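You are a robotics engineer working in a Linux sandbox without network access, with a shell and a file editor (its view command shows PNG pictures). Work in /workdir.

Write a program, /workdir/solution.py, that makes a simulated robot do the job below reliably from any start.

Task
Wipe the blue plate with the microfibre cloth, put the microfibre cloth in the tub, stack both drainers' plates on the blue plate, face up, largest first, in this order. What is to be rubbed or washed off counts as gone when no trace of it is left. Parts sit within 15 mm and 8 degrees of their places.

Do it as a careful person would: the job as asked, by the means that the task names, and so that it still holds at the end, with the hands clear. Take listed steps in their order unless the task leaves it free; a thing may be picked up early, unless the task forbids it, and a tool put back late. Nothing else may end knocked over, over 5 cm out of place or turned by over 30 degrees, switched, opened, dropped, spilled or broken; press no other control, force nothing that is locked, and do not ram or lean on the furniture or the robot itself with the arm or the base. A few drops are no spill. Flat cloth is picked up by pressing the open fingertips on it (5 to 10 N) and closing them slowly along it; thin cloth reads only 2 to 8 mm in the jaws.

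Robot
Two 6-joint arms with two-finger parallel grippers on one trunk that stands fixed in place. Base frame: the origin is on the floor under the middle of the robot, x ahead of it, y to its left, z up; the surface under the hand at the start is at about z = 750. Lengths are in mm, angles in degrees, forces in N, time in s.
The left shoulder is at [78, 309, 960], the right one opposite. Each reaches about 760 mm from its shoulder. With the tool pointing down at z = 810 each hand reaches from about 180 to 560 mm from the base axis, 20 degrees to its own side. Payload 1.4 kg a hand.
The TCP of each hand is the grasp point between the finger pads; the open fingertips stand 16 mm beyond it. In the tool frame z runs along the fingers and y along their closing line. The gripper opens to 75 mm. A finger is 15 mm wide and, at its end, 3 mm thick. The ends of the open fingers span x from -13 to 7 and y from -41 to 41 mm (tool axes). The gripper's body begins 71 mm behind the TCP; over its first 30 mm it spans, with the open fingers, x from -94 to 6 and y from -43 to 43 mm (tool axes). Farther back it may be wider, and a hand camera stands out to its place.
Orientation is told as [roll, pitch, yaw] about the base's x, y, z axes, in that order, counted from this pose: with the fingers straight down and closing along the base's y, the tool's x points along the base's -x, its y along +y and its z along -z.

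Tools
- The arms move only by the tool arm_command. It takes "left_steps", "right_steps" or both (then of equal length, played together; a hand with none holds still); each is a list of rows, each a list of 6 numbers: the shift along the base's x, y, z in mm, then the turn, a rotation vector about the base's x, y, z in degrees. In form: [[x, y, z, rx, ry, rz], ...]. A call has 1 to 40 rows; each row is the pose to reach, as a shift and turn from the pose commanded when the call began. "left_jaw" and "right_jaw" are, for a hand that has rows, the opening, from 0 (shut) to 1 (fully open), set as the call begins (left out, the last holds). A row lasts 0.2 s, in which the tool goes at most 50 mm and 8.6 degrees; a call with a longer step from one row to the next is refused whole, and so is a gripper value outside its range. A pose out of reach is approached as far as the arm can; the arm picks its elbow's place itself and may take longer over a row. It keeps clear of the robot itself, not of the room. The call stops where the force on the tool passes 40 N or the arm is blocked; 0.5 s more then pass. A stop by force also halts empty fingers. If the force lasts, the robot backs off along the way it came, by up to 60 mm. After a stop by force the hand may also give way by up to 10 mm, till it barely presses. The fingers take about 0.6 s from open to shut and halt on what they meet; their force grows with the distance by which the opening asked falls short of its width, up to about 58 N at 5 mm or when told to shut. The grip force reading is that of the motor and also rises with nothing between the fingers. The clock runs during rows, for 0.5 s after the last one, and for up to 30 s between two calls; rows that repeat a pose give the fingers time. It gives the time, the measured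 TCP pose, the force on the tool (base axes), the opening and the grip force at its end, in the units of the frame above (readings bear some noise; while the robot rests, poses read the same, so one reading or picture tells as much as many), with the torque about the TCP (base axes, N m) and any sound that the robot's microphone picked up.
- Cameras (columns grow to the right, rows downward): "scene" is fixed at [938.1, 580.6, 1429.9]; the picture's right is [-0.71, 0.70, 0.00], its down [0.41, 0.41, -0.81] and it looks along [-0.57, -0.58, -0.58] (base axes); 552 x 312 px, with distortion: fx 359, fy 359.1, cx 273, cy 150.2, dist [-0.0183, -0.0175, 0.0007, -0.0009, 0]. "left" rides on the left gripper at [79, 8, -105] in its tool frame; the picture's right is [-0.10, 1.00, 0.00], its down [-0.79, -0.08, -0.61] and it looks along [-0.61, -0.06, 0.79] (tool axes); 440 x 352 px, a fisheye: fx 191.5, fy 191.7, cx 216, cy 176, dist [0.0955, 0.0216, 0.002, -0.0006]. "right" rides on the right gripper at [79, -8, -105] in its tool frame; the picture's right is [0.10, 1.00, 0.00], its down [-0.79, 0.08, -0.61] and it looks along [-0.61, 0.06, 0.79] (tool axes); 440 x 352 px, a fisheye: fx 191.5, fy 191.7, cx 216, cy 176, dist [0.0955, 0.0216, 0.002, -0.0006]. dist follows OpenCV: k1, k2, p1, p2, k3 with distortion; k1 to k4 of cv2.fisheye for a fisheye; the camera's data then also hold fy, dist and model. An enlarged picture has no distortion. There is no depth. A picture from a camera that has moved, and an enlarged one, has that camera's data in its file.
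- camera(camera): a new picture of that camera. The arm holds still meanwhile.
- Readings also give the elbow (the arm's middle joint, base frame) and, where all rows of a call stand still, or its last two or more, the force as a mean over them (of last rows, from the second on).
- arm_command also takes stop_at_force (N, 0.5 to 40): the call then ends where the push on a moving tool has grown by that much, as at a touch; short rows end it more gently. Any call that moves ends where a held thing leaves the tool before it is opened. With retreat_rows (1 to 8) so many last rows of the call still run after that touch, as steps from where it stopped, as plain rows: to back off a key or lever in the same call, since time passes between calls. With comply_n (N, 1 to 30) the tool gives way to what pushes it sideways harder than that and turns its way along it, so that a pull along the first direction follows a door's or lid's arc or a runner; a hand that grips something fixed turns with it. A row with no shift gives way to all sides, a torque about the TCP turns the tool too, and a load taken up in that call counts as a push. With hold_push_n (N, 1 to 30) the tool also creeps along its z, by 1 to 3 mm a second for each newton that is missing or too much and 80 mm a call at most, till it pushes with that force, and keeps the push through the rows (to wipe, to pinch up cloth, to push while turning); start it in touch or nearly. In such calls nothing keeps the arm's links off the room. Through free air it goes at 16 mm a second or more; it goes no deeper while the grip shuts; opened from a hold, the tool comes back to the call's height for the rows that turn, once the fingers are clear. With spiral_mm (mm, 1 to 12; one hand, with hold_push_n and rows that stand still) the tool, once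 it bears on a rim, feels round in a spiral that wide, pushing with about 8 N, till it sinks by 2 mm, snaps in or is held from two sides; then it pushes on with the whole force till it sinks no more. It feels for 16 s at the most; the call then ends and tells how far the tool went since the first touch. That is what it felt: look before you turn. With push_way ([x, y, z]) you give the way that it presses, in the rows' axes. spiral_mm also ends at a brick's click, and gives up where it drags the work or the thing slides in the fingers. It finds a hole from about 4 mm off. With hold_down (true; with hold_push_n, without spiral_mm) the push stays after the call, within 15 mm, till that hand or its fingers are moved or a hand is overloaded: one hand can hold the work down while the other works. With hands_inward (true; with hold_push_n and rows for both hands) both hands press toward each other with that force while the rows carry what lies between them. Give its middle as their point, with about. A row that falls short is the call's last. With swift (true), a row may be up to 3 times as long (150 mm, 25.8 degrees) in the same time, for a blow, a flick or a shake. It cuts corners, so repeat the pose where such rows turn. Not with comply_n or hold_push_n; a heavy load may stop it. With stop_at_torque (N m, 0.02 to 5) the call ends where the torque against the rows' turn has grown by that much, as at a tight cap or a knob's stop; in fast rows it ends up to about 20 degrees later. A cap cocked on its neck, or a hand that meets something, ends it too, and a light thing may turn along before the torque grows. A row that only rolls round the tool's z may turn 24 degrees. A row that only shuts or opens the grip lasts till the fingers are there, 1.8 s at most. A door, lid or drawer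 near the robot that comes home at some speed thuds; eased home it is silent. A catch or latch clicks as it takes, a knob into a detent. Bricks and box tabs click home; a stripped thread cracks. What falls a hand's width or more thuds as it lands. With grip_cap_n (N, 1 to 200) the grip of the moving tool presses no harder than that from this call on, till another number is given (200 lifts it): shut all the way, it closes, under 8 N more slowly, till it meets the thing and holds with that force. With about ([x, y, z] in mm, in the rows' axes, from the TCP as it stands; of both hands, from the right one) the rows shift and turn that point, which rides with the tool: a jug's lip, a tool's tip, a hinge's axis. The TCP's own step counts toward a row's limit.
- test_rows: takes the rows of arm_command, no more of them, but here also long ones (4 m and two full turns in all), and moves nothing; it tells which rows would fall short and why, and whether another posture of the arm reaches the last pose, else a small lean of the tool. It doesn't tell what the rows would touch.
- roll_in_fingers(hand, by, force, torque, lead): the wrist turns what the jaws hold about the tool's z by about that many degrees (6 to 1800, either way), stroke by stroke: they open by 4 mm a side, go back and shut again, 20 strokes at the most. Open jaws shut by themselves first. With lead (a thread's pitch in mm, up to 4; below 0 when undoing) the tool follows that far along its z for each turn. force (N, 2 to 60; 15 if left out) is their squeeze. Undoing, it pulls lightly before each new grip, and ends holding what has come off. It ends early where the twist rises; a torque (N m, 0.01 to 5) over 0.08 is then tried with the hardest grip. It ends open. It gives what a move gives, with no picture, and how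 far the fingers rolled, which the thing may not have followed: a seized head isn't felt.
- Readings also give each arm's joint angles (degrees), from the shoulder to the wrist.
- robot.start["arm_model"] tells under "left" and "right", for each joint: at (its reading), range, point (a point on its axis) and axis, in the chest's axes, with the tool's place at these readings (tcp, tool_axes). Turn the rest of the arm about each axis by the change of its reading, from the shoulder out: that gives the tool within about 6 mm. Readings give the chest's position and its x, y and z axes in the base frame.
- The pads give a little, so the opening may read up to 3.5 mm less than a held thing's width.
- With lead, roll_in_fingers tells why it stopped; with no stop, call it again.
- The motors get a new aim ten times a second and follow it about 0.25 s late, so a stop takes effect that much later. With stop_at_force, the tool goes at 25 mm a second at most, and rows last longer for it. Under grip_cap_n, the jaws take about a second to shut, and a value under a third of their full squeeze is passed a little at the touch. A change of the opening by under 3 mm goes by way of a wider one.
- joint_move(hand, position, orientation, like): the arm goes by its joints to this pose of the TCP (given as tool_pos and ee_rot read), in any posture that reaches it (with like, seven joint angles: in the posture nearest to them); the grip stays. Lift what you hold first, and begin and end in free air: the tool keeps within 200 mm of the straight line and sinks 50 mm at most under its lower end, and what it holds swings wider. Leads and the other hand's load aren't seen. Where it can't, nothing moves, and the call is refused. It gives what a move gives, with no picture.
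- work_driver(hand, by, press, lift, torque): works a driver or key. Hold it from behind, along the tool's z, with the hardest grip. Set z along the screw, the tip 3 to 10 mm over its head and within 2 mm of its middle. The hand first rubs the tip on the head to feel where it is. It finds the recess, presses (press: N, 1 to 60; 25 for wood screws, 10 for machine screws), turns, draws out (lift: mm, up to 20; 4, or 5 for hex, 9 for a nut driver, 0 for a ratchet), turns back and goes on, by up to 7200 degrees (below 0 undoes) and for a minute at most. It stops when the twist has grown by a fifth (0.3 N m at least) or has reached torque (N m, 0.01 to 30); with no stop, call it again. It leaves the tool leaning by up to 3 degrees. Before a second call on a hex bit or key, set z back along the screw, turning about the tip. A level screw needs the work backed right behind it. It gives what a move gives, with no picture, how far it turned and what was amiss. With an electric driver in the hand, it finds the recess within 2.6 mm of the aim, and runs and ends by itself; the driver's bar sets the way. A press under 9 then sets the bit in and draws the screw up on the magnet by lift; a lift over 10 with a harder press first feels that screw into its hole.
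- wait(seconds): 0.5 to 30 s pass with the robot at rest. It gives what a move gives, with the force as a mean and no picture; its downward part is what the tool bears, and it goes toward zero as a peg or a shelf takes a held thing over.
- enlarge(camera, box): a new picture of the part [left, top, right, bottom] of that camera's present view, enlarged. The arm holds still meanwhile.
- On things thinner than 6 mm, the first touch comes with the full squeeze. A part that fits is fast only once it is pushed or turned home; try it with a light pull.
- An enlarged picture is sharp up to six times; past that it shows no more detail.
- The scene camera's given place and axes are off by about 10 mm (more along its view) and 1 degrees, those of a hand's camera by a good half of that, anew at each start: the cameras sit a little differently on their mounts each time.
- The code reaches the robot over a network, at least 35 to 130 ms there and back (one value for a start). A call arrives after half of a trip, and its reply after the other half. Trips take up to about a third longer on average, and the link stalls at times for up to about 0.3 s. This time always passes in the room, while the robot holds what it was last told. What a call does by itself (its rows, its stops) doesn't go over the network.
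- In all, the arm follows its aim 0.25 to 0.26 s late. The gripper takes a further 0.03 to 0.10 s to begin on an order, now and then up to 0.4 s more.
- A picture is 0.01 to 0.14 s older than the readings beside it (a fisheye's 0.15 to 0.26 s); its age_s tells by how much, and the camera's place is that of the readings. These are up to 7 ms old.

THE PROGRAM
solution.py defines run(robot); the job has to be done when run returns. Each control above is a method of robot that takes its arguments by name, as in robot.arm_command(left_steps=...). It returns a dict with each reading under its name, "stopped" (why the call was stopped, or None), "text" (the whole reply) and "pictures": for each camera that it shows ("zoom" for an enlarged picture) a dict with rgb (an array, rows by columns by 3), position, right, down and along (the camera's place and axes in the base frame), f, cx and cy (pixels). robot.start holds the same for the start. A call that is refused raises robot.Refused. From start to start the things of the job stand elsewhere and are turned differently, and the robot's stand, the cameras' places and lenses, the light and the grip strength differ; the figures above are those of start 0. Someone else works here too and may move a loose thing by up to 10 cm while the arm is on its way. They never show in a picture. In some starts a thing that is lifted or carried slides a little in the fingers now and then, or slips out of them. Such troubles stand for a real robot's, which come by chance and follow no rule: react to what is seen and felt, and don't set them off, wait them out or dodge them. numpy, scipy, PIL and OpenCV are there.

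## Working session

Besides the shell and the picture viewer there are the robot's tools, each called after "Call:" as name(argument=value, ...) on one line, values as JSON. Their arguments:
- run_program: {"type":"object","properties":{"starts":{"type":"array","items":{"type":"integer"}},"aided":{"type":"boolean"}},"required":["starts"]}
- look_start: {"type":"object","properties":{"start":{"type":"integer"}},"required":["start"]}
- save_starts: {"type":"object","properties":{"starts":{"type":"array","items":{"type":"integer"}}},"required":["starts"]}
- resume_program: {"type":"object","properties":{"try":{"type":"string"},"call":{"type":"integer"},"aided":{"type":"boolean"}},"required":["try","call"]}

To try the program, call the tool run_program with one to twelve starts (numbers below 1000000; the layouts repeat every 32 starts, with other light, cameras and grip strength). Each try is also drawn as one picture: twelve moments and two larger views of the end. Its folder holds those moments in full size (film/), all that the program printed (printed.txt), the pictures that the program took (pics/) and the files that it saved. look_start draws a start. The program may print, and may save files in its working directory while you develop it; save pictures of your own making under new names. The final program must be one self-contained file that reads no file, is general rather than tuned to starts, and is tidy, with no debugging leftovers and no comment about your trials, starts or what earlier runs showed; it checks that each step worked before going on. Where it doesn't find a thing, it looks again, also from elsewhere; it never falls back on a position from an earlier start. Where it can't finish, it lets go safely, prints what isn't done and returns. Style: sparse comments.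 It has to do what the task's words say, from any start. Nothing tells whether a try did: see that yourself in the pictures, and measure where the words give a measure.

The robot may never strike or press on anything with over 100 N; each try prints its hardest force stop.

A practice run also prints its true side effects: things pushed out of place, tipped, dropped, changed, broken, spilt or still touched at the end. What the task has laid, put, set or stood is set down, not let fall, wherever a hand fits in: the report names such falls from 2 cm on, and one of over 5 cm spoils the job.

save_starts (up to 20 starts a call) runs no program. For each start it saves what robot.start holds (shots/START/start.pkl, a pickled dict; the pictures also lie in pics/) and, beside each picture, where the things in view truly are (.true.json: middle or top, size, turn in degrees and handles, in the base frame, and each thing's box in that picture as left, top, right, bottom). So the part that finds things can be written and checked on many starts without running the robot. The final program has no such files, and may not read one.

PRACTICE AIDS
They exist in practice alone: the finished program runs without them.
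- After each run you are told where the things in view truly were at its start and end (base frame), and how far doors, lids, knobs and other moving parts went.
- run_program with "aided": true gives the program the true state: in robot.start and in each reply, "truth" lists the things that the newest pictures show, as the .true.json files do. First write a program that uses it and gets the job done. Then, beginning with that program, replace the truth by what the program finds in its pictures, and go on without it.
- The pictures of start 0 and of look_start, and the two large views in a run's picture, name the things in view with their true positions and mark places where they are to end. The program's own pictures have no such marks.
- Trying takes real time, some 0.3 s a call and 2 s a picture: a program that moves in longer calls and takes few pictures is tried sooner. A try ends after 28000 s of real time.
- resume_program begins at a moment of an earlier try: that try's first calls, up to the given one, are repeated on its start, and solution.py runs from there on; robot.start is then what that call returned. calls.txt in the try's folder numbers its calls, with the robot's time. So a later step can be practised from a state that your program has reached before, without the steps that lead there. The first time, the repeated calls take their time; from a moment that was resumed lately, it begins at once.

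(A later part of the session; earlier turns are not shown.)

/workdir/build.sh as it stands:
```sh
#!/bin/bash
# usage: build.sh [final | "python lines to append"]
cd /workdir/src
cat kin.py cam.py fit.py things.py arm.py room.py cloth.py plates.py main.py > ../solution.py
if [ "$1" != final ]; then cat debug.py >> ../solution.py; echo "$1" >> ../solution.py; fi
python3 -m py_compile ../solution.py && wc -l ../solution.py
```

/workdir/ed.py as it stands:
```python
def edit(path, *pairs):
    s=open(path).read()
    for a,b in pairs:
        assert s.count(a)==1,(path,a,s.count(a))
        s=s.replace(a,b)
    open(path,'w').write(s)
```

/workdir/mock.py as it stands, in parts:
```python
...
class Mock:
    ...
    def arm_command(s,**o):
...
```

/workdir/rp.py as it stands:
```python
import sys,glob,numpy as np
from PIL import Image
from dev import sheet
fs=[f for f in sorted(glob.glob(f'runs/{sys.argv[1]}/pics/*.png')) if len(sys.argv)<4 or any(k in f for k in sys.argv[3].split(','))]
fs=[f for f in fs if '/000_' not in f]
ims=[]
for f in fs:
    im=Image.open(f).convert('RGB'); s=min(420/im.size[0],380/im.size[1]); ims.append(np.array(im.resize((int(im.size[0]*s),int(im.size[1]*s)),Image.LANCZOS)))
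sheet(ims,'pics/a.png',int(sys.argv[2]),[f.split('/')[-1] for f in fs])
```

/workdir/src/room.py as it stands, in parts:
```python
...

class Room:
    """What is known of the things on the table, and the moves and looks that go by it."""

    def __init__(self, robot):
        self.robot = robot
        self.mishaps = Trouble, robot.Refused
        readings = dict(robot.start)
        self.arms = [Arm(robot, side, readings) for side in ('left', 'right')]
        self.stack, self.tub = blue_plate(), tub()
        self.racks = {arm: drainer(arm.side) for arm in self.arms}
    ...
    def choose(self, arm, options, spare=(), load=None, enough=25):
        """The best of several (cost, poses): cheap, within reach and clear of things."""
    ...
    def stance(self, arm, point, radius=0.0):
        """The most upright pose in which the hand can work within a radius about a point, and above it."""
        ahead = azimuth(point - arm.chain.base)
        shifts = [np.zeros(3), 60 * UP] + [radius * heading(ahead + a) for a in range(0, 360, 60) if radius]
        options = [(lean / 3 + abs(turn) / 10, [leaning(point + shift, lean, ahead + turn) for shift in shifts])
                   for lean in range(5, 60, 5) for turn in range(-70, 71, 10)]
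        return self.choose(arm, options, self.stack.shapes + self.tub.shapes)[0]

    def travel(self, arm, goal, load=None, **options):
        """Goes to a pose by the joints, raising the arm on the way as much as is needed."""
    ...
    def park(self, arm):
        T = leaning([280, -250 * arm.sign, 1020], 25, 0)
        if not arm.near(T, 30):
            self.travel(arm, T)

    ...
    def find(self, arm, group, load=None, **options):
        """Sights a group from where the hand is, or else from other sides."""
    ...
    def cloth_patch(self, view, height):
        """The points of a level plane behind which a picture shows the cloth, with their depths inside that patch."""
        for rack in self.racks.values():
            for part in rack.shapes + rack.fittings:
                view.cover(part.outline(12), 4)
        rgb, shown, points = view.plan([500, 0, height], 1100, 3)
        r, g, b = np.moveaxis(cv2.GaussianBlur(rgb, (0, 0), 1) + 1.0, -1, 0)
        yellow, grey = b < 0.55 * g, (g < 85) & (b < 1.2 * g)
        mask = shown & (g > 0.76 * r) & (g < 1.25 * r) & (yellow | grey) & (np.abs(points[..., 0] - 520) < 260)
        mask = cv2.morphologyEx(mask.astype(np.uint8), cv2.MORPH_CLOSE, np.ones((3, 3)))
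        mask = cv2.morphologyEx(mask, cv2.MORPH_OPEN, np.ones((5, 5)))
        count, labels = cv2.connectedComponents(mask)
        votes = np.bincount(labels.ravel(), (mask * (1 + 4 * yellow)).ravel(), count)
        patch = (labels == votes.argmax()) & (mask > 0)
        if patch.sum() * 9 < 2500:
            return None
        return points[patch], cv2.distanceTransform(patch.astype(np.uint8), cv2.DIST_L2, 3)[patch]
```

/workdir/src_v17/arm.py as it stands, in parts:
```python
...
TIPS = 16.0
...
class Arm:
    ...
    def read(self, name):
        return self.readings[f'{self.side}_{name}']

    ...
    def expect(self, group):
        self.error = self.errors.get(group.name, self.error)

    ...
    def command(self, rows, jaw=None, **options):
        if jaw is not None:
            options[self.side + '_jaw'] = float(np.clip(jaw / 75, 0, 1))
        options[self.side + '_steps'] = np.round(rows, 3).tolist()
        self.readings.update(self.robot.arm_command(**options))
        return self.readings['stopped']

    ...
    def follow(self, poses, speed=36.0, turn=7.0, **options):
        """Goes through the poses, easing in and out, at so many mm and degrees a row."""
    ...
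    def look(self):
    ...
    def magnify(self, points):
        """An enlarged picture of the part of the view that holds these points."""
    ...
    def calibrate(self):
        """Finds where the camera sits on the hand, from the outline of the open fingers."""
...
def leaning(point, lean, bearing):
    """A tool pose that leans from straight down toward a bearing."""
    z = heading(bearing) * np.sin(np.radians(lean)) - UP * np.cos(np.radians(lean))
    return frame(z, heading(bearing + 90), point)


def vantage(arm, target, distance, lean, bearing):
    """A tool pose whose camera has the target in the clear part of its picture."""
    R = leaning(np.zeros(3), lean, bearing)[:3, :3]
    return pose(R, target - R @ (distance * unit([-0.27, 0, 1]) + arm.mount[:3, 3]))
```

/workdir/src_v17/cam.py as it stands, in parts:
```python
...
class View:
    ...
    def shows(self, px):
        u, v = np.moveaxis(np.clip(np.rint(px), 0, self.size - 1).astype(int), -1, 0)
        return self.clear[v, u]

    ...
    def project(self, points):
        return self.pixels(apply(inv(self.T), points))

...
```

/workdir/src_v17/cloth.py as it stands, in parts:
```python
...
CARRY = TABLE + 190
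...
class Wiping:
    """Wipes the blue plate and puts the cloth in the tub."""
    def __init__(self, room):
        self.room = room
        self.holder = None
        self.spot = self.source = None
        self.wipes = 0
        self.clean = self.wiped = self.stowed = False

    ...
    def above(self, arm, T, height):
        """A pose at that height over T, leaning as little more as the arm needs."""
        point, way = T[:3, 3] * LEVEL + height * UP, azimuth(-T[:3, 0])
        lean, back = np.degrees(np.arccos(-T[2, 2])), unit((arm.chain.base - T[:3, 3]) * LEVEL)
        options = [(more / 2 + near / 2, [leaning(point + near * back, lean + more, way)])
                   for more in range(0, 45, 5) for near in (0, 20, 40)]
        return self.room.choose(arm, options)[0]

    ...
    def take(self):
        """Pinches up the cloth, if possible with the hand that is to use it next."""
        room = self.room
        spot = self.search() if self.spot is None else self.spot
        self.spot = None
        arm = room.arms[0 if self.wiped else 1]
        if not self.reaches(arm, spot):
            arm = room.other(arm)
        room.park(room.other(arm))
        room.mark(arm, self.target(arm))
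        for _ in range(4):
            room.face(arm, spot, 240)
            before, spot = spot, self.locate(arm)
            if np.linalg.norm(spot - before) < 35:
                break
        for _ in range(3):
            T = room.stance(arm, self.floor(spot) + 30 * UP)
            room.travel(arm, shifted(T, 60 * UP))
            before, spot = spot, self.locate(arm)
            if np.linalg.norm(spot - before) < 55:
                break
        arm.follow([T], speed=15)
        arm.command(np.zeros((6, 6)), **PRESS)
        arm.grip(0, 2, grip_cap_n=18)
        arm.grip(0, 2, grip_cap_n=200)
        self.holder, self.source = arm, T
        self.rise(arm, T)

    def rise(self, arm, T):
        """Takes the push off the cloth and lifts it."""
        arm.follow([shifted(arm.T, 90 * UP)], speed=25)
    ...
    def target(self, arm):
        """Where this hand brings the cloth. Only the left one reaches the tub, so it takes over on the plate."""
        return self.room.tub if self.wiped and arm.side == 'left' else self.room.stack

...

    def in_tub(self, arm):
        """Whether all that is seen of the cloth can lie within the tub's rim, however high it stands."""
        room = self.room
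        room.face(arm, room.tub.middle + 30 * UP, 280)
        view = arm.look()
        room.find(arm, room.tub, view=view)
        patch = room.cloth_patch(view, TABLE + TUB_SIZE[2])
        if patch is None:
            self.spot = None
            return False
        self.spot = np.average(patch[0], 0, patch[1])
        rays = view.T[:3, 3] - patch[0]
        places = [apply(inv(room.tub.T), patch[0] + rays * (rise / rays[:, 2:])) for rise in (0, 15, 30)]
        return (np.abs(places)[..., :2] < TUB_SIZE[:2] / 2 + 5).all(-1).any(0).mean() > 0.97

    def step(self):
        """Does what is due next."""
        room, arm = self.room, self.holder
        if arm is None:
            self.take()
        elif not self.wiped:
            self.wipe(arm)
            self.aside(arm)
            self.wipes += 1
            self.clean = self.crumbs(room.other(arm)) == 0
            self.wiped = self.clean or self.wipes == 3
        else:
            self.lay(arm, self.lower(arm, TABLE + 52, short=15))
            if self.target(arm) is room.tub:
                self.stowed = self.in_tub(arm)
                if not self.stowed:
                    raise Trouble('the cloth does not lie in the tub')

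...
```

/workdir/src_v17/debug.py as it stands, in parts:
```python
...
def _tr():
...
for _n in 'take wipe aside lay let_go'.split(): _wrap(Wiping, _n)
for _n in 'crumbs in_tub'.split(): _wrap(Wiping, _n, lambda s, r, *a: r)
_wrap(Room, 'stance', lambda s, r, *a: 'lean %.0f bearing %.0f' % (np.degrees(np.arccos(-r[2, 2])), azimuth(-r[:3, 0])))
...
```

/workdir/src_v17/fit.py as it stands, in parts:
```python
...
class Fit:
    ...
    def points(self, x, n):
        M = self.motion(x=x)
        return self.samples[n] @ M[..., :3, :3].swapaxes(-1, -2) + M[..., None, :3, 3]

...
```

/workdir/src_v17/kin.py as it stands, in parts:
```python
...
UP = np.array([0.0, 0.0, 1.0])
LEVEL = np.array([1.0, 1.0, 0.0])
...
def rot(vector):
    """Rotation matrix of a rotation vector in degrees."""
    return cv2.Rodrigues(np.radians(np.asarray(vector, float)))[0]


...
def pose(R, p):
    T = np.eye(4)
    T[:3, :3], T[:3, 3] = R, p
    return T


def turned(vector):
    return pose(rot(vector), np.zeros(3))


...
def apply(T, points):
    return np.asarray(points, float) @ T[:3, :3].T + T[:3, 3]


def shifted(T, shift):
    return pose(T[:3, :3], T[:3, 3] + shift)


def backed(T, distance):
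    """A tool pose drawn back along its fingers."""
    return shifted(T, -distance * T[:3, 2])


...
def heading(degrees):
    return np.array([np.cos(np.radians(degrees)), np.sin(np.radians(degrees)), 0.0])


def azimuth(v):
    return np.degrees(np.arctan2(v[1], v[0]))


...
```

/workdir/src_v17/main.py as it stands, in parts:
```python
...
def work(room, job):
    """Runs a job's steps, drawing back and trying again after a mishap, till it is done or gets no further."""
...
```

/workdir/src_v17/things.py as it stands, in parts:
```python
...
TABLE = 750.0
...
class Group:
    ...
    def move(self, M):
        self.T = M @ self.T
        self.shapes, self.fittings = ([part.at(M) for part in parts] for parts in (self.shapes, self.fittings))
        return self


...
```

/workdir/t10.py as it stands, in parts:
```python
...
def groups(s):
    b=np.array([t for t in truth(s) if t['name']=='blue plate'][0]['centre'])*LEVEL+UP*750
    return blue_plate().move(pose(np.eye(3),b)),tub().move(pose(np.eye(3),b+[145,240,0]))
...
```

```bash
cd /workdir && python3 - <<'E'
from ed import edit
edit('src/room.py',
("""        r, g, b = np.moveaxis(cv2.GaussianBlur(rgb, (0, 0), 1) + 1.0, -1, 0)
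        yellow, grey = b < 0.55 * g, (g < 85) & (b < 1.2 * g)
        mask = shown & (g > 0.76 * r) & (g < 1.25 * r) & (yellow | grey) & (np.abs(points[..., 0] - 520) < 260)
""", """        yellow, grey = cloth_colours(rgb, 85)
        mask = shown & (yellow | grey) & (np.abs(points[..., 0] - 520) < 260)
"""),
("""class Room:
""", """def cloth_colours(rgb, lightest):
    \"\"\"Where a picture has the yellow of the cloth's face, and where the grey of its back and hem.\"\"\"
    r, g, b = np.moveaxis(cv2.GaussianBlur(rgb, (0, 0), 1) + 1.0, -1, 0)
    even = (g > 0.76 * r) & (g < 1.25 * r)
    return even & (b < 0.55 * g), even & (g < lightest) & (b < 1.2 * g)


class Room:
"""))
edit('src/cloth.py',
("""        self.holder = None
        self.spot = self.source = None
""", """        self.holder = self.last = None
        self.spot = self.source = None
"""),
("""        self.rise(arm, T)

    def rise(""", """        self.rise(arm, T)
        self.last = arm

    def rise("""),
("""    def in_tub(self, arm):
""", """    def clings(self, arm):
        \"\"\"Whether something of the cloth's colours hangs under a fingertip.\"\"\"
        view = arm.look()
        cloth = np.logical_or(*cloth_colours(view.rgb, 150))
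        for side in (-1, 1):
            tip = apply(arm.T, [0, side * arm.read('opening') / 2, TIPS])
            px = view.project([tip - drop * (UP + fan * arm.T[:3, 1])
                               for drop in range(14, 50, 3) for fan in (-0.3, -0.15, 0, 0.15, 0.3)])
            u, v = np.rint(px[view.shows(px)]).astype(int).T
            if cloth[v, u].sum() > 0.45 * len(px):
                return True
        return False

    def pull_off(self):
        \"\"\"Has the other hand take the cloth if it clings to the one that held it last. Tells whether it did.\"\"\"
        room, arm = self.room, self.last
        if arm is None or not self.clings(arm):
            return False
        other, point = room.other(arm), room.stack.middle * LEVEL + (CARRY + 110) * UP
        room.park(other)
        for hand in room.arms:
            hand.expect(room.stack)
        ahead = azimuth(point - arm.chain.base)
        poses = [(lean / 3, leaning(point, lean, ahead)) for lean in range(20, 70, 5)]
        T, drawn = room.choose(arm, [(cost, [T, backed(T, 90)]) for cost, T in poses])
        arm.follow([self.above(arm, arm.T, point[2]), T], speed=25, jaw=20)
        if not self.clings(arm):
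            return False
        ahead, point = azimuth(point - other.chain.base), apply(T, [0, 0, TIPS]) - 100 * UP
        poses = [(abs(lean - 75) / 2, backed(leaning(point, lean, ahead), -12)) for lean in range(55, 90, 5)]
        near, grip = room.choose(other, [(cost, [backed(P, 90), P]) for cost, P in poses])
        room.travel(other, near, jaw=75)
        other.follow([grip], speed=15)
        other.grip(0, 4)
        try:
            arm.follow([drawn], speed=12)
        except Trouble:
            other.grip(75)
            raise
        if other.read('opening') < 1.2:
            return False
        room.park(arm)
        self.holder = self.last = other
        return True

    def in_tub(self, arm):
"""),
("""            self.take()
        elif""", """            if not self.pull_off():
                self.take()
        elif"""),
("""            if self.target(arm) is room.tub:
""", """            if self.target(arm) is room.tub and not self.pull_off():
"""))
edit('src/debug.py', ("for _n in 'crumbs in_tub'.split()", "for _n in 'crumbs in_tub clings pull_off'.split()"))
E
cat > x2.py <<'E'
def run(robot):
    room = Room(robot); w = Wiping(room); left, right = room.arms
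    for g, x, y, yaw in ((room.stack, 440, -40, 0), (room.racks[left], 390, 260, -90), (room.racks[right], 354, -340, 89), (room.tub, 585, 200, 0)):
        room.groups.append(g.move(pose(rot(yaw * UP), [x, y, TABLE])))
    try:
        left.calibrate(); room.find(left, room.stack, stray=3)
        w.wiped = w.clean = True; w.last = right; w.source = T = right.T; w.spot = T[:3, 3]
        right.follow([shifted(T, 60 * UP), w.above(right, T, CARRY)], speed=20)
        work(room, w)
        for arm in room.arms: room.park(arm)
    except Exception: print(traceback.format_exc()[-900:])
E
./build.sh "$(cat x2.py)"
```

```text
1532 ../solution.py
```

Call:
resume_program(try="019_start55", call=40, aided=true)

```text
start 55: the program ran to its end; ended at 125 s after 24 calls; force stops 0; side effects: cloth is still touched; picture: runs/023_start55/film.png
truly, at the start (base frame, mm): microfibre cloth middle [577.0, -271.0, 767.0], its own corners [[469.0, -238.0, 756.0], [576.0, -273.0, 753.0], [626.0, -313.0, 753.0], [579.0, -275.0, 791.0]], 31% lying open; blue plate middle [440.0, -40.0, 765.0], turned -90.0 degrees; cloth tub top [585.0, 200.0, 754.0], turned -90.0 degrees; enamel plate middle [390.0, 363.0, 848.0], turned -65.0 degrees; enamel plate middle [352.0, -444.0, 848.0], turned 114.0 degrees; snack plate middle [390.0, 311.0, 833.0], turned -65.0 degrees; snack plate middle [390.0, 267.0, 833.0], turned -65.0 degrees; snack plate middle [353.0, -392.0, 833.0], turned 114.0 degrees; cake plate middle [390.0, 216.0, 819.0], turned -65.0 degrees; cake plate middle [354.0, -341.0, 819.0], turned 114.0 degrees; sambal dish middle [390.0, 166.0, 803.0], turned -65.0 degrees; sambal dish middle [355.0, -291.0, 803.0], turned 113.0 degrees;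 plate drainer middle [390.0, 260.0, 828.0], turned -90.0 degrees; plate drainer middle [354.0, -340.0, 828.0], turned 89.0 degrees
truly, at the end (base frame, mm): microfibre cloth middle [308.0, -219.0, 860.0], its own corners [[337.0, -286.0, 818.0], [375.0, -117.0, 782.0], [330.0, -283.0, 788.0], [285.0, -258.0, 1010.0]], 15% lying open; blue plate middle [440.0, -40.0, 765.0], turned -90.0 degrees; cloth tub top [585.0, 200.0, 754.0], turned -90.0 degrees; enamel plate middle [390.0, 363.0, 848.0], turned -65.0 degrees; enamel plate middle [352.0, -444.0, 848.0], turned 114.0 degrees; snack plate middle [390.0, 311.0, 833.0], turned -65.0 degrees; snack plate middle [390.0, 267.0, 833.0], turned -65.0 degrees; snack plate middle [353.0, -392.0, 833.0], turned 114.0 degrees; cake plate middle [390.0, 216.0, 819.0], turned -65.0 degrees; cake plate middle [354.0, -341.0, 819.0], turned 114.0 degrees; sambal dish middle [390.0, 166.0, 803.0], turned -65.0 degrees; sambal dish middle [355.0, -291.0, 803.0], turned 113.0 degrees; hanging loop middle [341.0, -275.0, 778.0]; plate drainer middle [390.0, 260.0, 828.0], turned -90.0 degrees; plate drainer middle [354.0, -340.0, 828.0], turned 89.0 degrees; tub middle [585.0, 200.0, 772.0], turned -90.0 degrees
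Setback: the left hand was stopped in row 7 (left hand): the arm was blocked; the commanded pose is now the measured one
Setback: the left hand was stopped in row 11 (left hand): the arm was blocked; the commanded pose is now the measured one
Setback: the left hand was stopped in row 11 (left hand): the arm was blocked; the commanded pose is now the measured one
Setback: the left hand was stopped in row 11 (left hand): the arm was blocked; the commanded pose is now the measured one
Setback: the left hand was stopped in row 11 (left hand): the arm was blocked; the commanded pose is now the measured one
Setback: the left hand was stopped in row 10 (left hand): the arm was blocked; the commanded pose is now the measured one
Setback: the left hand was stopped in row 10 (left hand): the arm was blocked; the commanded pose is now the measured one
```

```bash
cd /workdir && head -60 runs/023_start55/trace.txt | cut -c1-220
```

```text
  72.0 c0   fit#0  0.84 [0.8 0.7 0.9 0.9 0.9 0.9] x [ 1.2 -0.4 -1.1 -0.9 -0.3  0.7] 
  72.0 c1   fit#1  0.79 [0.8] x [-1.4  0.2  0.1  0.1 -0.  -0.1  0.  -0.   0. ] 
  75.3 c2   r n8   [428. -42. 923.] lag [ 3.  4. 17.] op 75.0 F [ 7.  5. -1.] T:cloth [427.0, -47.0, 805.0] top 918.0 blue [440.0, -40.0] 
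  75.3 c2   > pull_off
  75.3 c2    > clings right
  75.3 c3     < clings True
  77.7 c4    r n8 jaw20  [ 439.  -36. 1053.] lag [ 1. -4. -3.] op 19.6 F [4. 3. 3.] T:cloth [444.0, -21.0, 877.0] top 1047.0 blue [440.0, -40.0] 
  77.7 c4    > clings right
  77.7 c5     < clings True
  80.7 c6    l n11 jaw75  [397.  18. 964.] lag [-5. -3. -7.] op 75.0 F [0. 2. 5.] T:cloth [448.0, -20.0, 877.0] top 1047.0 blue [440.0, -40.0] 
  82.9 c7    l n8   [453. -42. 929.] lag [ 3. -1.  5.] op 75.0 F [-2.  4.  1.] T:cloth [448.0, -25.0, 877.0] top 1047.0 blue [440.0, -40.0] 
  89.2 c8    l n4 jaw0  [454. -42. 930.] lag [-1.  0. -1.] op 6.9 F [-3.  3.  1.] T:cloth [438.0, -34.0, 880.0] top 1047.0 blue [440.0, -40.0] 
  91.6 c9    r n9   [ 409.  -66. 1098.] lag [-11.  -3.  26.] op 19.6 F [ 9.  7. -5.] T:cloth [443.0, -57.0, 918.0] top 1089.0 blue [440.0, -40.0] 
  93.9 c10   r n8   [ 315. -213. 1064.] lag [-35. -37. -44.] op 20.7 F [13. 15. -2.] T:cloth [379.0, -110.0, 940.0] top 1060.0 blue [440.0, -40.0] 
  93.9 c10   < pull_off True
  93.9 c10   < stance lean 15 bearing 9
  95.8 c11  l n16   [ 458. -155. 1009.] lag [112. 358. -69.] op 7.1 F [ 1. -3.  1.] T:cloth [437.0, -144.0, 971.0] top 1078.0 blue [440.0, -40.0] stopped in row 7 (left hand): the arm was blocked; the commanded pose is n
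  95.8 c11  > withdraw
  95.8 c11   < stance lean 15 bearing 9
  98.6 c12  l n16   [ 479. -114. 1030.] lag [ 91. 317. -90.] op 7.1 F [-2. -0.  1.] T:cloth [458.0, -105.0, 1002.0] top 1099.0 blue [440.0, -40.0] stopped in row 11 (left hand): the arm was blocked; the commanded pose is
  98.6 c12  > withdraw
  98.6 c12   < stance lean 15 bearing 9
 101.4 c13  l n14   [ 485.  -64. 1033.] lag [ 85. 267. -93.] op 7.3 F [-7.  1. -1.] T:cloth [467.0, -61.0, 1013.0] top 1097.0 blue [440.0, -40.0] stopped in row 11 (left hand): the arm was blocked; the commanded pose is 
 101.4 c13  > withdraw
 101.4 c13   < stance lean 15 bearing 9
 104.3 c14  l n12   [ 488.  -28. 1029.] lag [ 83. 231. -89.] op 7.3 F [-10.   2.  -3.] T:cloth [469.0, -26.0, 1011.0] top 1090.0 blue [440.0, -40.0] stopped in row 11 (left hand): the arm was blocked; the commanded pose 
 104.3 c14  > withdraw
 104.3 c14   < stance lean 15 bearing 9
 107.4 c15  l n11   [ 486.    4. 1017.] lag [ 84. 199. -77.] op 7.3 F [ 0. -4.  2.] T:cloth [467.0, 5.0, 1001.0] top 1077.0 blue [440.0, -40.0] stopped in row 11 (left hand): the arm was blocked; the commanded pose is no
 107.4 c15  > withdraw
 107.4 c15   < stance lean 15 bearing 9
 110.4 c16  l n10   [ 497.   20. 1006.] lag [ 73. 183. -66.] op 7.2 F [-12.   4.  -4.] T:cloth [478.0, 20.0, 991.0] top 1065.0 blue [440.0, -40.0] stopped in row 10 (left hand): the arm was blocked; the commanded pose is
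 110.4 c16  > withdraw
 110.4 c16   < stance lean 15 bearing 9
 113.7 c17  l n10   [506.  43. 996.] lag [ 64. 160. -56.] op 7.3 F [-6. -2. -1.] T:cloth [485.0, 41.0, 983.0] top 1055.0 blue [440.0, -40.0] stopped in row 10 (left hand): the arm was blocked; the commanded pose is now t
 113.7 c17  > withdraw
 113.7 c17  > let_go
 117.0 c18   l n11   [422.  -1. 945.] lag [-21. -10.  -5.] op 7.2 F [-10.   9.  -2.] T:cloth [414.0, -16.0, 942.0] top 1041.0 blue [440.0, -40.0] 
 117.8 c19   l n8   [422.  -2. 945.] lag [   8.  -36. -118.] op 7.2 F [-5.  4.  0.] T:cloth [414.0, -16.0, 942.0] top 1041.0 blue [440.0, -40.0]  left hand out of reach, approached as far as the arm can: row 1 (row 1: th
 117.8 c19   > lay left 
 119.2 c20    l n2 jaw75  [417.   4. 937.] lag [ 5. -5.  8.] op 75.0 F [-1.  1.  0.] T:cloth [467.0, -47.0, 878.0] top 1042.0 blue [440.0, -40.0] 
 120.1 c21    l n8   [417.   4. 937.] lag [-16. -15.   3.] op 75.0 F [-1.  1.  1.] T:cloth [474.0, -52.0, 878.0] top 1042.0 blue [440.0, -40.0]  left hand out of reach, approached as far as the arm can: row 1 (row 1: the
 123.0 c22  l n10   [ 279.  250. 1017.] lag [ 1. -0.  3.] op 75.0 F [ 2. -3.  3.] T:cloth [472.0, -48.0, 878.0] top 1042.0 blue [440.0, -40.0] 
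 125.4 c23  r n9   [ 286. -250. 1033.] lag [ -6.   0. -13.] op 19.7 F [3. 2. 1.] T:cloth [312.0, -215.0, 861.0] top 1024.0 blue [440.0, -40.0] 
```

View /workdir/runs/023_start55/film.png

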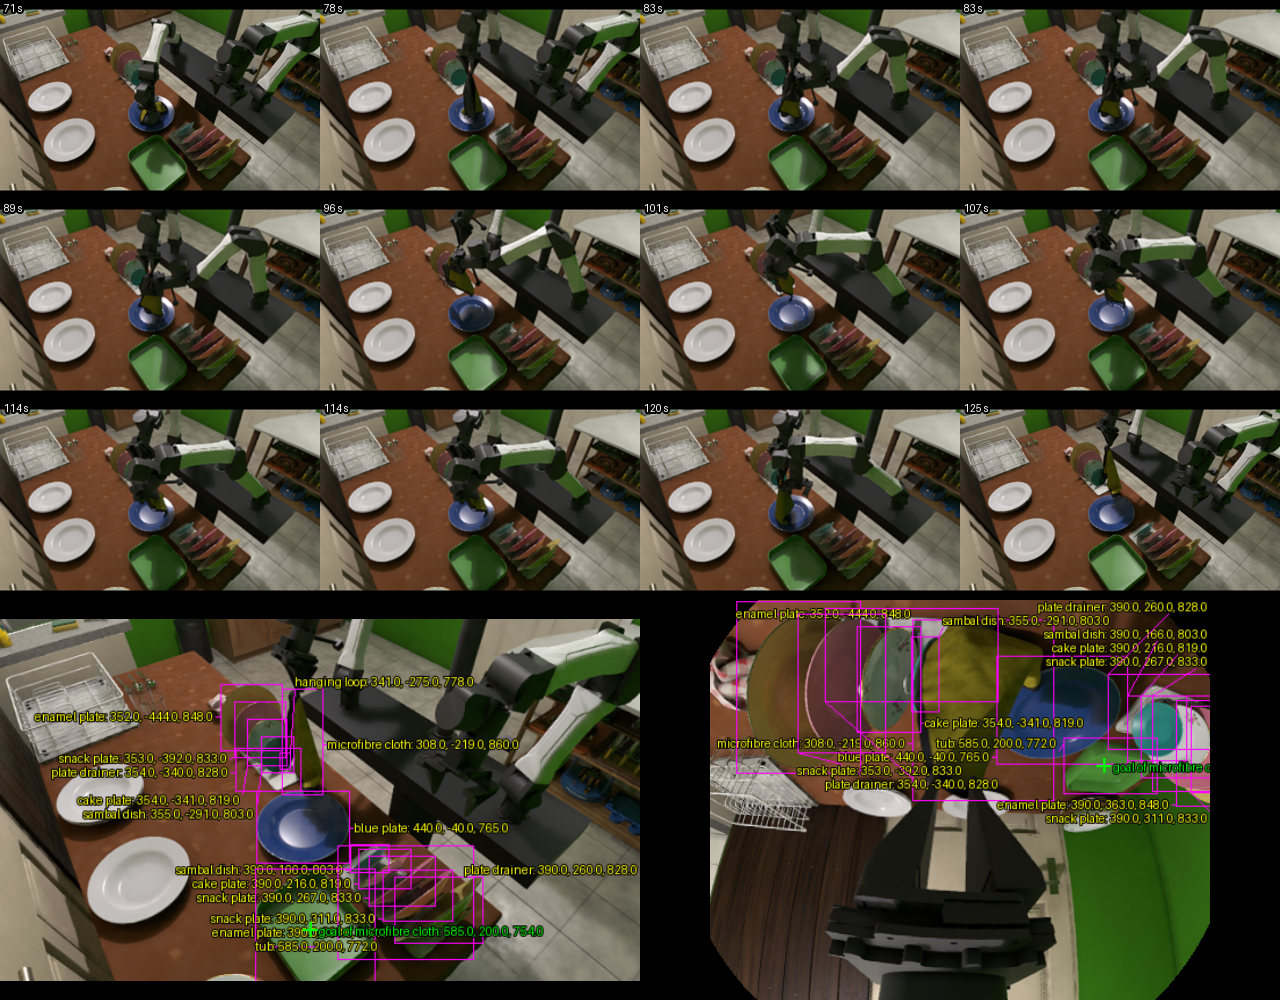

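```bash
cd /workdir && cat > x2.py <<'E'
def setup(robot):
    room = Room(robot); w = Wiping(room); left, right = room.arms
    for g, x, y, yaw in ((room.stack, 440, -40, 0), (room.racks[left], 390, 260, -90), (room.racks[right], 354, -340, 89), (room.tub, 585, 200, 0)):
        room.groups.append(g.move(pose(rot(yaw * UP), [x, y, TABLE])))
    left.calibrate(); room.find(left, room.stack, stray=3)
    w.wiped = w.clean = True; w.last = right; w.source = T = right.T; w.spot = T[:3, 3]
    right.follow([shifted(T, 60 * UP), w.above(right, T, CARRY)], speed=20)
    return room, w, left, right
E
cat > x3.py <<'E'
def run(robot):
    try:
        room, w, left, right = setup(robot)
        P = np.array([440, -40, 1020.])
        T = leaning(P, 30, 36)
        right.follow([T], speed=20)
        room.travel(left, vantage(left, P, 230, 75, -45))
        for roll in (0, 50, 100, -50, -100):
            right.follow([T @ turned([0, 0, roll])], speed=20)
            tip = apply(right.T, [0, 37, 5])
            left.magnify(tip + 45 * np.vstack([np.eye(3), -np.eye(3)]))
    except Exception: print(traceback.format_exc()[-900:])
E
./build.sh "$(cat x2.py x3.py)"
```

```text
1541 ../solution.py
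```

Call:
resume_program(try="019_start55", call=40, aided=true)

```text
start 55: the program ran to its end; ended at 95 s after 20 calls; force stops 0; side effects: cloth is still touched; picture: runs/024_start55/film.png
truly, at the start (base frame, mm): microfibre cloth middle [577.0, -271.0, 767.0], its own corners [[469.0, -238.0, 756.0], [576.0, -273.0, 753.0], [626.0, -313.0, 753.0], [579.0, -275.0, 791.0]], 31% lying open; blue plate middle [440.0, -40.0, 765.0], turned -90.0 degrees; cloth tub top [585.0, 200.0, 754.0], turned -90.0 degrees; enamel plate middle [390.0, 363.0, 848.0], turned -65.0 degrees; enamel plate middle [352.0, -444.0, 848.0], turned 114.0 degrees; snack plate middle [390.0, 311.0, 833.0], turned -65.0 degrees; snack plate middle [390.0, 267.0, 833.0], turned -65.0 degrees; snack plate middle [353.0, -392.0, 833.0], turned 114.0 degrees; cake plate middle [390.0, 216.0, 819.0], turned -65.0 degrees; cake plate middle [354.0, -341.0, 819.0], turned 114.0 degrees; sambal dish middle [390.0, 166.0, 803.0], turned -65.0 degrees; sambal dish middle [355.0, -291.0, 803.0], turned 113.0 degrees; plate drainer middle [390.0, 260.0, 828.0], turned -90.0 degrees; plate drainer middle [354.0, -340.0, 828.0], turned 89.0 degrees
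truly, at the end (base frame, mm): microfibre cloth middle [434.0, -21.0, 846.0], its own corners [[474.0, 27.0, 803.0], [478.0, 7.0, 762.0], [501.0, -20.0, 781.0], [455.0, -48.0, 1016.0]], 18% lying open; blue plate middle [440.0, -40.0, 765.0], turned -90.0 degrees; cloth tub top [585.0, 200.0, 754.0], turned -90.0 degrees; enamel plate middle [390.0, 363.0, 848.0], turned -65.0 degrees; enamel plate middle [352.0, -444.0, 848.0], turned 114.0 degrees; snack plate middle [390.0, 311.0, 833.0], turned -65.0 degrees; snack plate middle [390.0, 267.0, 833.0], turned -65.0 degrees; snack plate middle [353.0, -392.0, 833.0], turned 114.0 degrees; cake plate middle [390.0, 216.0, 819.0], turned -65.0 degrees; cake plate middle [354.0, -341.0, 819.0], turned 114.0 degrees; sambal dish middle [390.0, 166.0, 803.0], turned -65.0 degrees; sambal dish middle [355.0, -291.0, 803.0], turned 113.0 degrees; hanging loop middle [498.0, -31.0, 769.0]; plate drainer middle [390.0, 260.0, 828.0], turned -90.0 degrees; tub middle [585.0, 200.0, 772.0], turned -90.0 degrees; plate drainer middle [354.0, -340.0, 828.0], turned 89.0 degrees
```

```bash
cd /workdir && python3 rp.py 024_start55 3 zoom
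```

```text
(no output)
```

View /workdir/pics/a.png

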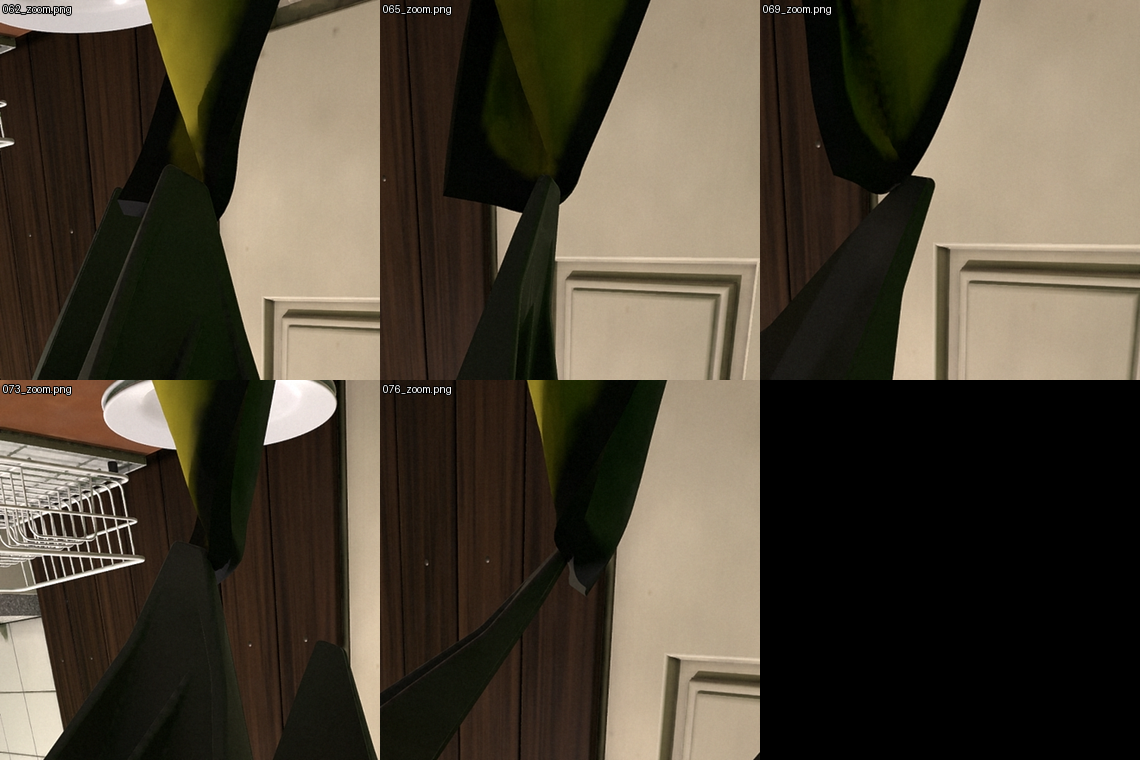

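```bash
cd /workdir && cat > x3.py <<'E'
def run(robot):
    try:
        room, w, left, right = setup(robot)
        T = room.stance(right, np.array([440, -40, TABLE + 30.]), 30)
        def free(tag):
            right.follow([shifted(T, 60 * UP), w.above(right, T, CARRY)], speed=25, jaw=75)
            c = w.clings(right); print(tag, c, _tr()); return not c
        def down(jaw):
            right.follow([shifted(T, 60 * UP), T], speed=20, jaw=jaw)
        def rub(jaw, n, r=20):
            down(jaw)
            right.command([np.r_[r * min(1, k / 3) * heading(45 * k), 0, 0, 0] for k in range(1, 21)], hold_push_n=n, push_way=[0, 0, -1])
        def pinch(n):
            down(75)
            right.command(np.zeros((6, 6)), hold_push_n=n, push_way=[0, 0, -1])
            for j in (0, 40, 0, 40):
                right.command(np.zeros((4, 6)), j, hold_push_n=n, push_way=[0, 0, -1])
        for tag, f in (('rub open', lambda: rub(40, 5)), ('rub open 12', lambda: rub(40, 12)), ('pinch', lambda: pinch(6)), ('rub shut', lambda: rub(0, 10))):
            f()
            if free(tag): break
    except Exception: print(traceback.format_exc()[-900:])
E
./build.sh "$(cat x2.py x3.py)"
```

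```text
1550 ../solution.py
```

Call:
resume_program(try="019_start55", call=40, aided=true)

```text
start 55: the program ran to its end; ended at 122 s after 23 calls; force stops 0; side effects: cloth is still touched; picture: runs/025_start55/film.png
truly, at the start (base frame, mm): microfibre cloth middle [577.0, -271.0, 767.0], its own corners [[469.0, -238.0, 756.0], [576.0, -273.0, 753.0], [626.0, -313.0, 753.0], [579.0, -275.0, 791.0]], 31% lying open; blue plate middle [440.0, -40.0, 765.0], turned -90.0 degrees; cloth tub top [585.0, 200.0, 754.0], turned -90.0 degrees; enamel plate middle [390.0, 363.0, 848.0], turned -65.0 degrees; enamel plate middle [352.0, -444.0, 848.0], turned 114.0 degrees; snack plate middle [390.0, 311.0, 833.0], turned -65.0 degrees; snack plate middle [390.0, 267.0, 833.0], turned -65.0 degrees; snack plate middle [353.0, -392.0, 833.0], turned 114.0 degrees; cake plate middle [390.0, 216.0, 819.0], turned -65.0 degrees; cake plate middle [354.0, -341.0, 819.0], turned 114.0 degrees; sambal dish middle [390.0, 166.0, 803.0], turned -65.0 degrees; sambal dish middle [355.0, -291.0, 803.0], turned 113.0 degrees; plate drainer middle [390.0, 260.0, 828.0], turned -90.0 degrees; plate drainer middle [354.0, -340.0, 828.0], turned 89.0 degrees
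truly, at the end (base frame, mm): microfibre cloth middle [404.0, -51.0, 785.0], its own corners [[347.0, -99.0, 780.0], [423.0, -47.0, 774.0], [428.0, -151.0, 781.0], [378.0, -45.0, 878.0]], 31% lying open; blue plate middle [440.0, -40.0, 765.0], turned -90.0 degrees; cloth tub top [585.0, 200.0, 754.0], turned -90.0 degrees; enamel plate middle [390.0, 363.0, 848.0], turned -65.0 degrees; enamel plate middle [352.0, -444.0, 848.0], turned 114.0 degrees; snack plate middle [390.0, 311.0, 833.0], turned -65.0 degrees; snack plate middle [390.0, 267.0, 833.0], turned -65.0 degrees; snack plate middle [353.0, -392.0, 833.0], turned 114.0 degrees; cake plate middle [390.0, 216.0, 819.0], turned -65.0 degrees; cake plate middle [354.0, -341.0, 819.0], turned 114.0 degrees; sambal dish middle [390.0, 166.0, 803.0], turned -65.0 degrees; sambal dish middle [355.0, -291.0, 803.0], turned 113.0 degrees; hanging loop middle [409.0, -137.0, 781.0]; plate drainer middle [390.0, 260.0, 828.0], turned -90.0 degrees; plate drainer middle [354.0, -340.0, 828.0], turned 89.0 degrees; tub middle [585.0, 200.0, 772.0], turned -90.0 degrees
rub open True T:cloth [416.0, -46.0, 791.0] top 900.0 blue [440.0, -40.0]
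rub open 12 True T:cloth [402.0, -58.0, 787.0] top 884.0 blue [440.0, -40.0]
pinch True T:cloth [414.0, -55.0, 789.0] top 893.0 blue [440.0, -40.0]
rub shut True T:cloth [404.0, -51.0, 785.0] top 879.0 blue [440.0, -40.0]
```

```bash
cd /workdir && cat > x1.py <<'E'
def run(robot):
    r = robot.start
    print(r['time'], r['right_tool_pos'], r['right_opening'], r['right_contact_force'], r['right_finger_force'])
    robot.arm_command(right_steps=[[0, 0, 5 * k, 0, 0, 0] for k in range(1, 5)], right_jaw=1)
    r = robot.arm_command(right_steps=[[0, 0, 15 * k, 0, 0, 0] for k in range(1, 8)])
    t = [t for t in robot.camera(camera='right').get('truth') or [] if t['name'] == 'microfibre cloth']
    print(r['right_tool_pos'], t and (t[0]['centre'], t[0]['top_z']))
E
./build.sh final; cat x1.py >> solution.py
```

```text
1422 ../solution.py
```

Call:
resume_program(try="019_start55", call=22, aided=true)

```text
start 55: the program ran to its end; ended at 30 s after 3 calls; force stops 0; side effects: none; picture: runs/026_start55/film.png
truly, at the start (base frame, mm): microfibre cloth middle [577.0, -271.0, 767.0], its own corners [[469.0, -238.0, 756.0], [576.0, -273.0, 753.0], [626.0, -313.0, 753.0], [579.0, -275.0, 791.0]], 31% lying open; blue plate middle [440.0, -40.0, 765.0], turned -90.0 degrees; cloth tub top [585.0, 200.0, 754.0], turned -90.0 degrees; enamel plate middle [390.0, 363.0, 848.0], turned -65.0 degrees; enamel plate middle [352.0, -444.0, 848.0], turned 114.0 degrees; snack plate middle [390.0, 311.0, 833.0], turned -65.0 degrees; snack plate middle [390.0, 267.0, 833.0], turned -65.0 degrees; snack plate middle [353.0, -392.0, 833.0], turned 114.0 degrees; cake plate middle [390.0, 216.0, 819.0], turned -65.0 degrees; cake plate middle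 [354.0, -341.0, 819.0], turned 114.0 degrees; sambal dish middle [390.0, 166.0, 803.0], turned -65.0 degrees; sambal dish middle [355.0, -291.0, 803.0], turned 113.0 degrees; plate drainer middle [390.0, 260.0, 828.0], turned -90.0 degrees; plate drainer middle [354.0, -340.0, 828.0], turned 89.0 degrees
truly, at the end (base frame, mm): microfibre cloth middle [576.0, -268.0, 766.0], its own corners [[469.0, -234.0, 755.0], [578.0, -277.0, 753.0], [627.0, -313.0, 753.0], [579.0, -240.0, 799.0]], 34% lying open; blue plate middle [440.0, -40.0, 765.0], turned -90.0 degrees; cloth tub top [585.0, 200.0, 754.0], turned -90.0 degrees; enamel plate middle [390.0, 363.0, 848.0], turned -65.0 degrees; enamel plate middle [352.0, -444.0, 848.0], turned 114.0 degrees; snack plate middle [390.0, 311.0, 833.0], turned -65.0 degrees; snack plate middle [390.0, 267.0, 833.0], turned -65.0 degrees; snack plate middle [353.0, -392.0, 833.0], turned 114.0 degrees; cake plate middle [390.0, 216.0, 819.0], turned -65.0 degrees; cake plate middle [354.0, -341.0, 819.0], turned 114.0 degrees; sambal dish middle [390.0, 166.0, 803.0], turned -65.0 degrees; sambal dish middle [355.0, -291.0, 803.0], turned 113.0 degrees; hanging loop middle [617.0, -340.0, 752.0]; plate drainer middle [354.0, -340.0, 828.0], turned 89.0 degrees; plate drainer middle [390.0, 260.0, 828.0], turned -90.0 degrees; large soup plate middle [840.0, -140.0, 769.0], turned 160.0 degrees
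26.8 [570.1, -277.9, 778.1] 8.7 [4.6, -0.3, 4.4] 53.4
[566.1, -274.3, 896.0] ([576.0, -268.0, 766.0], 799.0)
```

Call:
resume_program(try="019_start55", call=29, aided=true)

```text
start 55: the program ran to its end; ended at 54 s after 3 calls; force stops 0; side effects: none; picture: runs/027_start55/film.png
truly, at the start (base frame, mm): microfibre cloth middle [577.0, -271.0, 767.0], its own corners [[469.0, -238.0, 756.0], [576.0, -273.0, 753.0], [626.0, -313.0, 753.0], [579.0, -275.0, 791.0]], 31% lying open; blue plate middle [440.0, -40.0, 765.0], turned -90.0 degrees; cloth tub top [585.0, 200.0, 754.0], turned -90.0 degrees; enamel plate middle [390.0, 363.0, 848.0], turned -65.0 degrees; enamel plate middle [352.0, -444.0, 848.0], turned 114.0 degrees; snack plate middle [390.0, 311.0, 833.0], turned -65.0 degrees; snack plate middle [390.0, 267.0, 833.0], turned -65.0 degrees; snack plate middle [353.0, -392.0, 833.0], turned 114.0 degrees; cake plate middle [390.0, 216.0, 819.0], turned -65.0 degrees; cake plate middle [354.0, -341.0, 819.0], turned 114.0 degrees; sambal dish middle [390.0, 166.0, 803.0], turned -65.0 degrees; sambal dish middle [355.0, -291.0, 803.0], turned 113.0 degrees; plate drainer middle [390.0, 260.0, 828.0], turned -90.0 degrees; plate drainer middle [354.0, -340.0, 828.0], turned 89.0 degrees
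truly, at the end (base frame, mm): microfibre cloth middle [425.0, -40.0, 777.0], its own corners [[327.0, -109.0, 781.0], [428.0, -41.0, 791.0], [491.0, -73.0, 761.0], [430.0, -36.0, 815.0]], 40% lying open; blue plate middle [440.0, -40.0, 765.0], turned -90.0 degrees; cloth tub top [585.0, 200.0, 754.0], turned -90.0 degrees; enamel plate middle [390.0, 363.0, 848.0], turned -65.0 degrees; enamel plate middle [352.0, -444.0, 848.0], turned 114.0 degrees; snack plate middle [390.0, 311.0, 833.0], turned -65.0 degrees; snack plate middle [390.0, 267.0, 833.0], turned -65.0 degrees; snack plate middle [353.0, -392.0, 833.0], turned 114.0 degrees; cake plate middle [390.0, 216.0, 819.0], turned -65.0 degrees; cake plate middle [354.0, -341.0, 819.0], turned 114.0 degrees; sambal dish middle [390.0, 166.0, 803.0], turned -65.0 degrees; sambal dish middle [355.0, -291.0, 803.0], turned 113.0 degrees; hanging loop middle [493.0, -98.0, 770.0]; plate drainer middle [390.0, 260.0, 828.0], turned -90.0 degrees; plate drainer middle [354.0, -340.0, 828.0], turned 89.0 degrees; tub middle [585.0, 200.0, 772.0], turned -90.0 degrees
50.6 [439.8, -29.8, 792.3] 8.1 [-3.3, -0.8, 8.5] 51.1
[414.5, -48.7, 877.4] ([425.0, -40.0, 777.0], 815.0)
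```

Call:
resume_program(try="019_start55", call=30, aided=true)

```text
start 55: the program ran to its end; ended at 63 s after 3 calls; force stops 0; side effects: none; picture: runs/028_start55/film.png
truly, at the start (base frame, mm): microfibre cloth middle [577.0, -271.0, 767.0], its own corners [[469.0, -238.0, 756.0], [576.0, -273.0, 753.0], [626.0, -313.0, 753.0], [579.0, -275.0, 791.0]], 31% lying open; blue plate middle [440.0, -40.0, 765.0], turned -90.0 degrees; cloth tub top [585.0, 200.0, 754.0], turned -90.0 degrees; enamel plate middle [390.0, 363.0, 848.0], turned -65.0 degrees; enamel plate middle [352.0, -444.0, 848.0], turned 114.0 degrees; snack plate middle [390.0, 311.0, 833.0], turned -65.0 degrees; snack plate middle [390.0, 267.0, 833.0], turned -65.0 degrees; snack plate middle [353.0, -392.0, 833.0], turned 114.0 degrees; cake plate middle [390.0, 216.0, 819.0], turned -65.0 degrees; cake plate middle [354.0, -341.0, 819.0], turned 114.0 degrees; sambal dish middle [390.0, 166.0, 803.0], turned -65.0 degrees; sambal dish middle [355.0, -291.0, 803.0], turned 113.0 degrees; plate drainer middle [390.0, 260.0, 828.0], turned -90.0 degrees; plate drainer middle [354.0, -340.0, 828.0], turned 89.0 degrees
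truly, at the end (base frame, mm): microfibre cloth middle [429.0, -54.0, 777.0], its own corners [[329.0, -120.0, 778.0], [431.0, -50.0, 784.0], [508.0, -112.0, 777.0], [434.0, -50.0, 811.0]], 40% lying open; blue plate middle [440.0, -40.0, 765.0], turned -90.0 degrees; cloth tub top [585.0, 200.0, 754.0], turned -90.0 degrees; enamel plate middle [390.0, 363.0, 848.0], turned -65.0 degrees; enamel plate middle [352.0, -444.0, 848.0], turned 114.0 degrees; snack plate middle [390.0, 311.0, 833.0], turned -65.0 degrees; snack plate middle [390.0, 267.0, 833.0], turned -65.0 degrees; snack plate middle [353.0, -392.0, 833.0], turned 114.0 degrees; cake plate middle [390.0, 216.0, 819.0], turned -65.0 degrees; cake plate middle [354.0, -341.0, 819.0], turned 114.0 degrees; sambal dish middle [390.0, 166.0, 803.0], turned -65.0 degrees; sambal dish middle [355.0, -291.0, 803.0], turned 113.0 degrees; hanging loop middle [496.0, -126.0, 779.0]; plate drainer middle [390.0, 260.0, 828.0], turned -90.0 degrees; plate drainer middle [354.0, -340.0, 828.0], turned 89.0 degrees; tub middle [585.0, 200.0, 772.0], turned -90.0 degrees
59.2 [437.2, -45.7, 791.8] 8.0 [5.1, 4.1, 9.8] 50.9
[416.6, -59.0, 879.2] ([429.0, -54.0, 777.0], 811.0)
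```

```bash
cd /workdir && ls runs | tail -4 && tail -8 solution.py && wc -l solution.py solution_019.py
```

```text
025_start55
026_start55
027_start55
028_start55
    print('Not done: ' + ', '.join(undone) if undone else 'Done.')
def run(robot):
    r = robot.start
    print(r['time'], r['right_tool_pos'], r['right_opening'], r['right_contact_force'], r['right_finger_force'])
    robot.arm_command(right_steps=[[0, 0, 5 * k, 0, 0, 0] for k in range(1, 5)], right_jaw=1)
    r = robot.arm_command(right_steps=[[0, 0, 15 * k, 0, 0, 0] for k in range(1, 8)])
    t = [t for t in robot.camera(camera='right').get('truth') or [] if t['name'] == 'microfibre cloth']
    print(r['right_tool_pos'], t and (t[0]['centre'], t[0]['top_z']))
  1429 solution.py
  1369 solution_019.py
  2798 total
```

Call:
resume_program(try="019_start55", call=39, aided=true)

```text
start 55: the program ran to its end; ended at 74 s after 3 calls; force stops 0; side effects: cloth is still touched; picture: runs/029_start55/film.png
truly, at the start (base frame, mm): microfibre cloth middle [577.0, -271.0, 767.0], its own corners [[469.0, -238.0, 756.0], [576.0, -273.0, 753.0], [626.0, -313.0, 753.0], [579.0, -275.0, 791.0]], 31% lying open; blue plate middle [440.0, -40.0, 765.0], turned -90.0 degrees; cloth tub top [585.0, 200.0, 754.0], turned -90.0 degrees; enamel plate middle [390.0, 363.0, 848.0], turned -65.0 degrees; enamel plate middle [352.0, -444.0, 848.0], turned 114.0 degrees; snack plate middle [390.0, 311.0, 833.0], turned -65.0 degrees; snack plate middle [390.0, 267.0, 833.0], turned -65.0 degrees; snack plate middle [353.0, -392.0, 833.0], turned 114.0 degrees; cake plate middle [390.0, 216.0, 819.0], turned -65.0 degrees; cake plate middle [354.0, -341.0, 819.0], turned 114.0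 degrees; sambal dish middle [390.0, 166.0, 803.0], turned -65.0 degrees; sambal dish middle [355.0, -291.0, 803.0], turned 113.0 degrees; plate drainer middle [390.0, 260.0, 828.0], turned -90.0 degrees; plate drainer middle [354.0, -340.0, 828.0], turned 89.0 degrees
truly, at the end (base frame, mm): microfibre cloth middle [426.0, -47.0, 806.0], its own corners [[374.0, -44.0, 762.0], [428.0, -56.0, 810.0], [438.0, -123.0, 770.0], [412.0, -35.0, 922.0]], 21% lying open; blue plate middle [440.0, -40.0, 765.0], turned -90.0 degrees; cloth tub top [585.0, 200.0, 754.0], turned -90.0 degrees; enamel plate middle [390.0, 363.0, 848.0], turned -65.0 degrees; enamel plate middle [352.0, -444.0, 848.0], turned 114.0 degrees; snack plate middle [390.0, 311.0, 833.0], turned -65.0 degrees; snack plate middle [390.0, 267.0, 833.0], turned -65.0 degrees; snack plate middle [353.0, -392.0, 833.0], turned 114.0 degrees; cake plate middle [390.0, 216.0, 819.0], turned -65.0 degrees; cake plate middle [354.0, -341.0, 819.0], turned 114.0 degrees; sambal dish middle [390.0, 166.0, 803.0], turned -65.0 degrees; sambal dish middle [355.0, -291.0, 803.0], turned 113.0 degrees; hanging loop middle [417.0, -111.0, 768.0]; plate drainer middle [390.0, 260.0, 828.0], turned -90.0 degrees; tub middle [585.0, 200.0, 772.0], turned -90.0 degrees; plate drainer middle [354.0, -340.0, 828.0], turned 89.0 degrees
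70.6 [431.0, -38.0, 813.5] 7.8 [1.5, 1.1, 2.3] 49.5
[427.5, -41.3, 926.6] ([426.0, -47.0, 806.0], 922.0)
```

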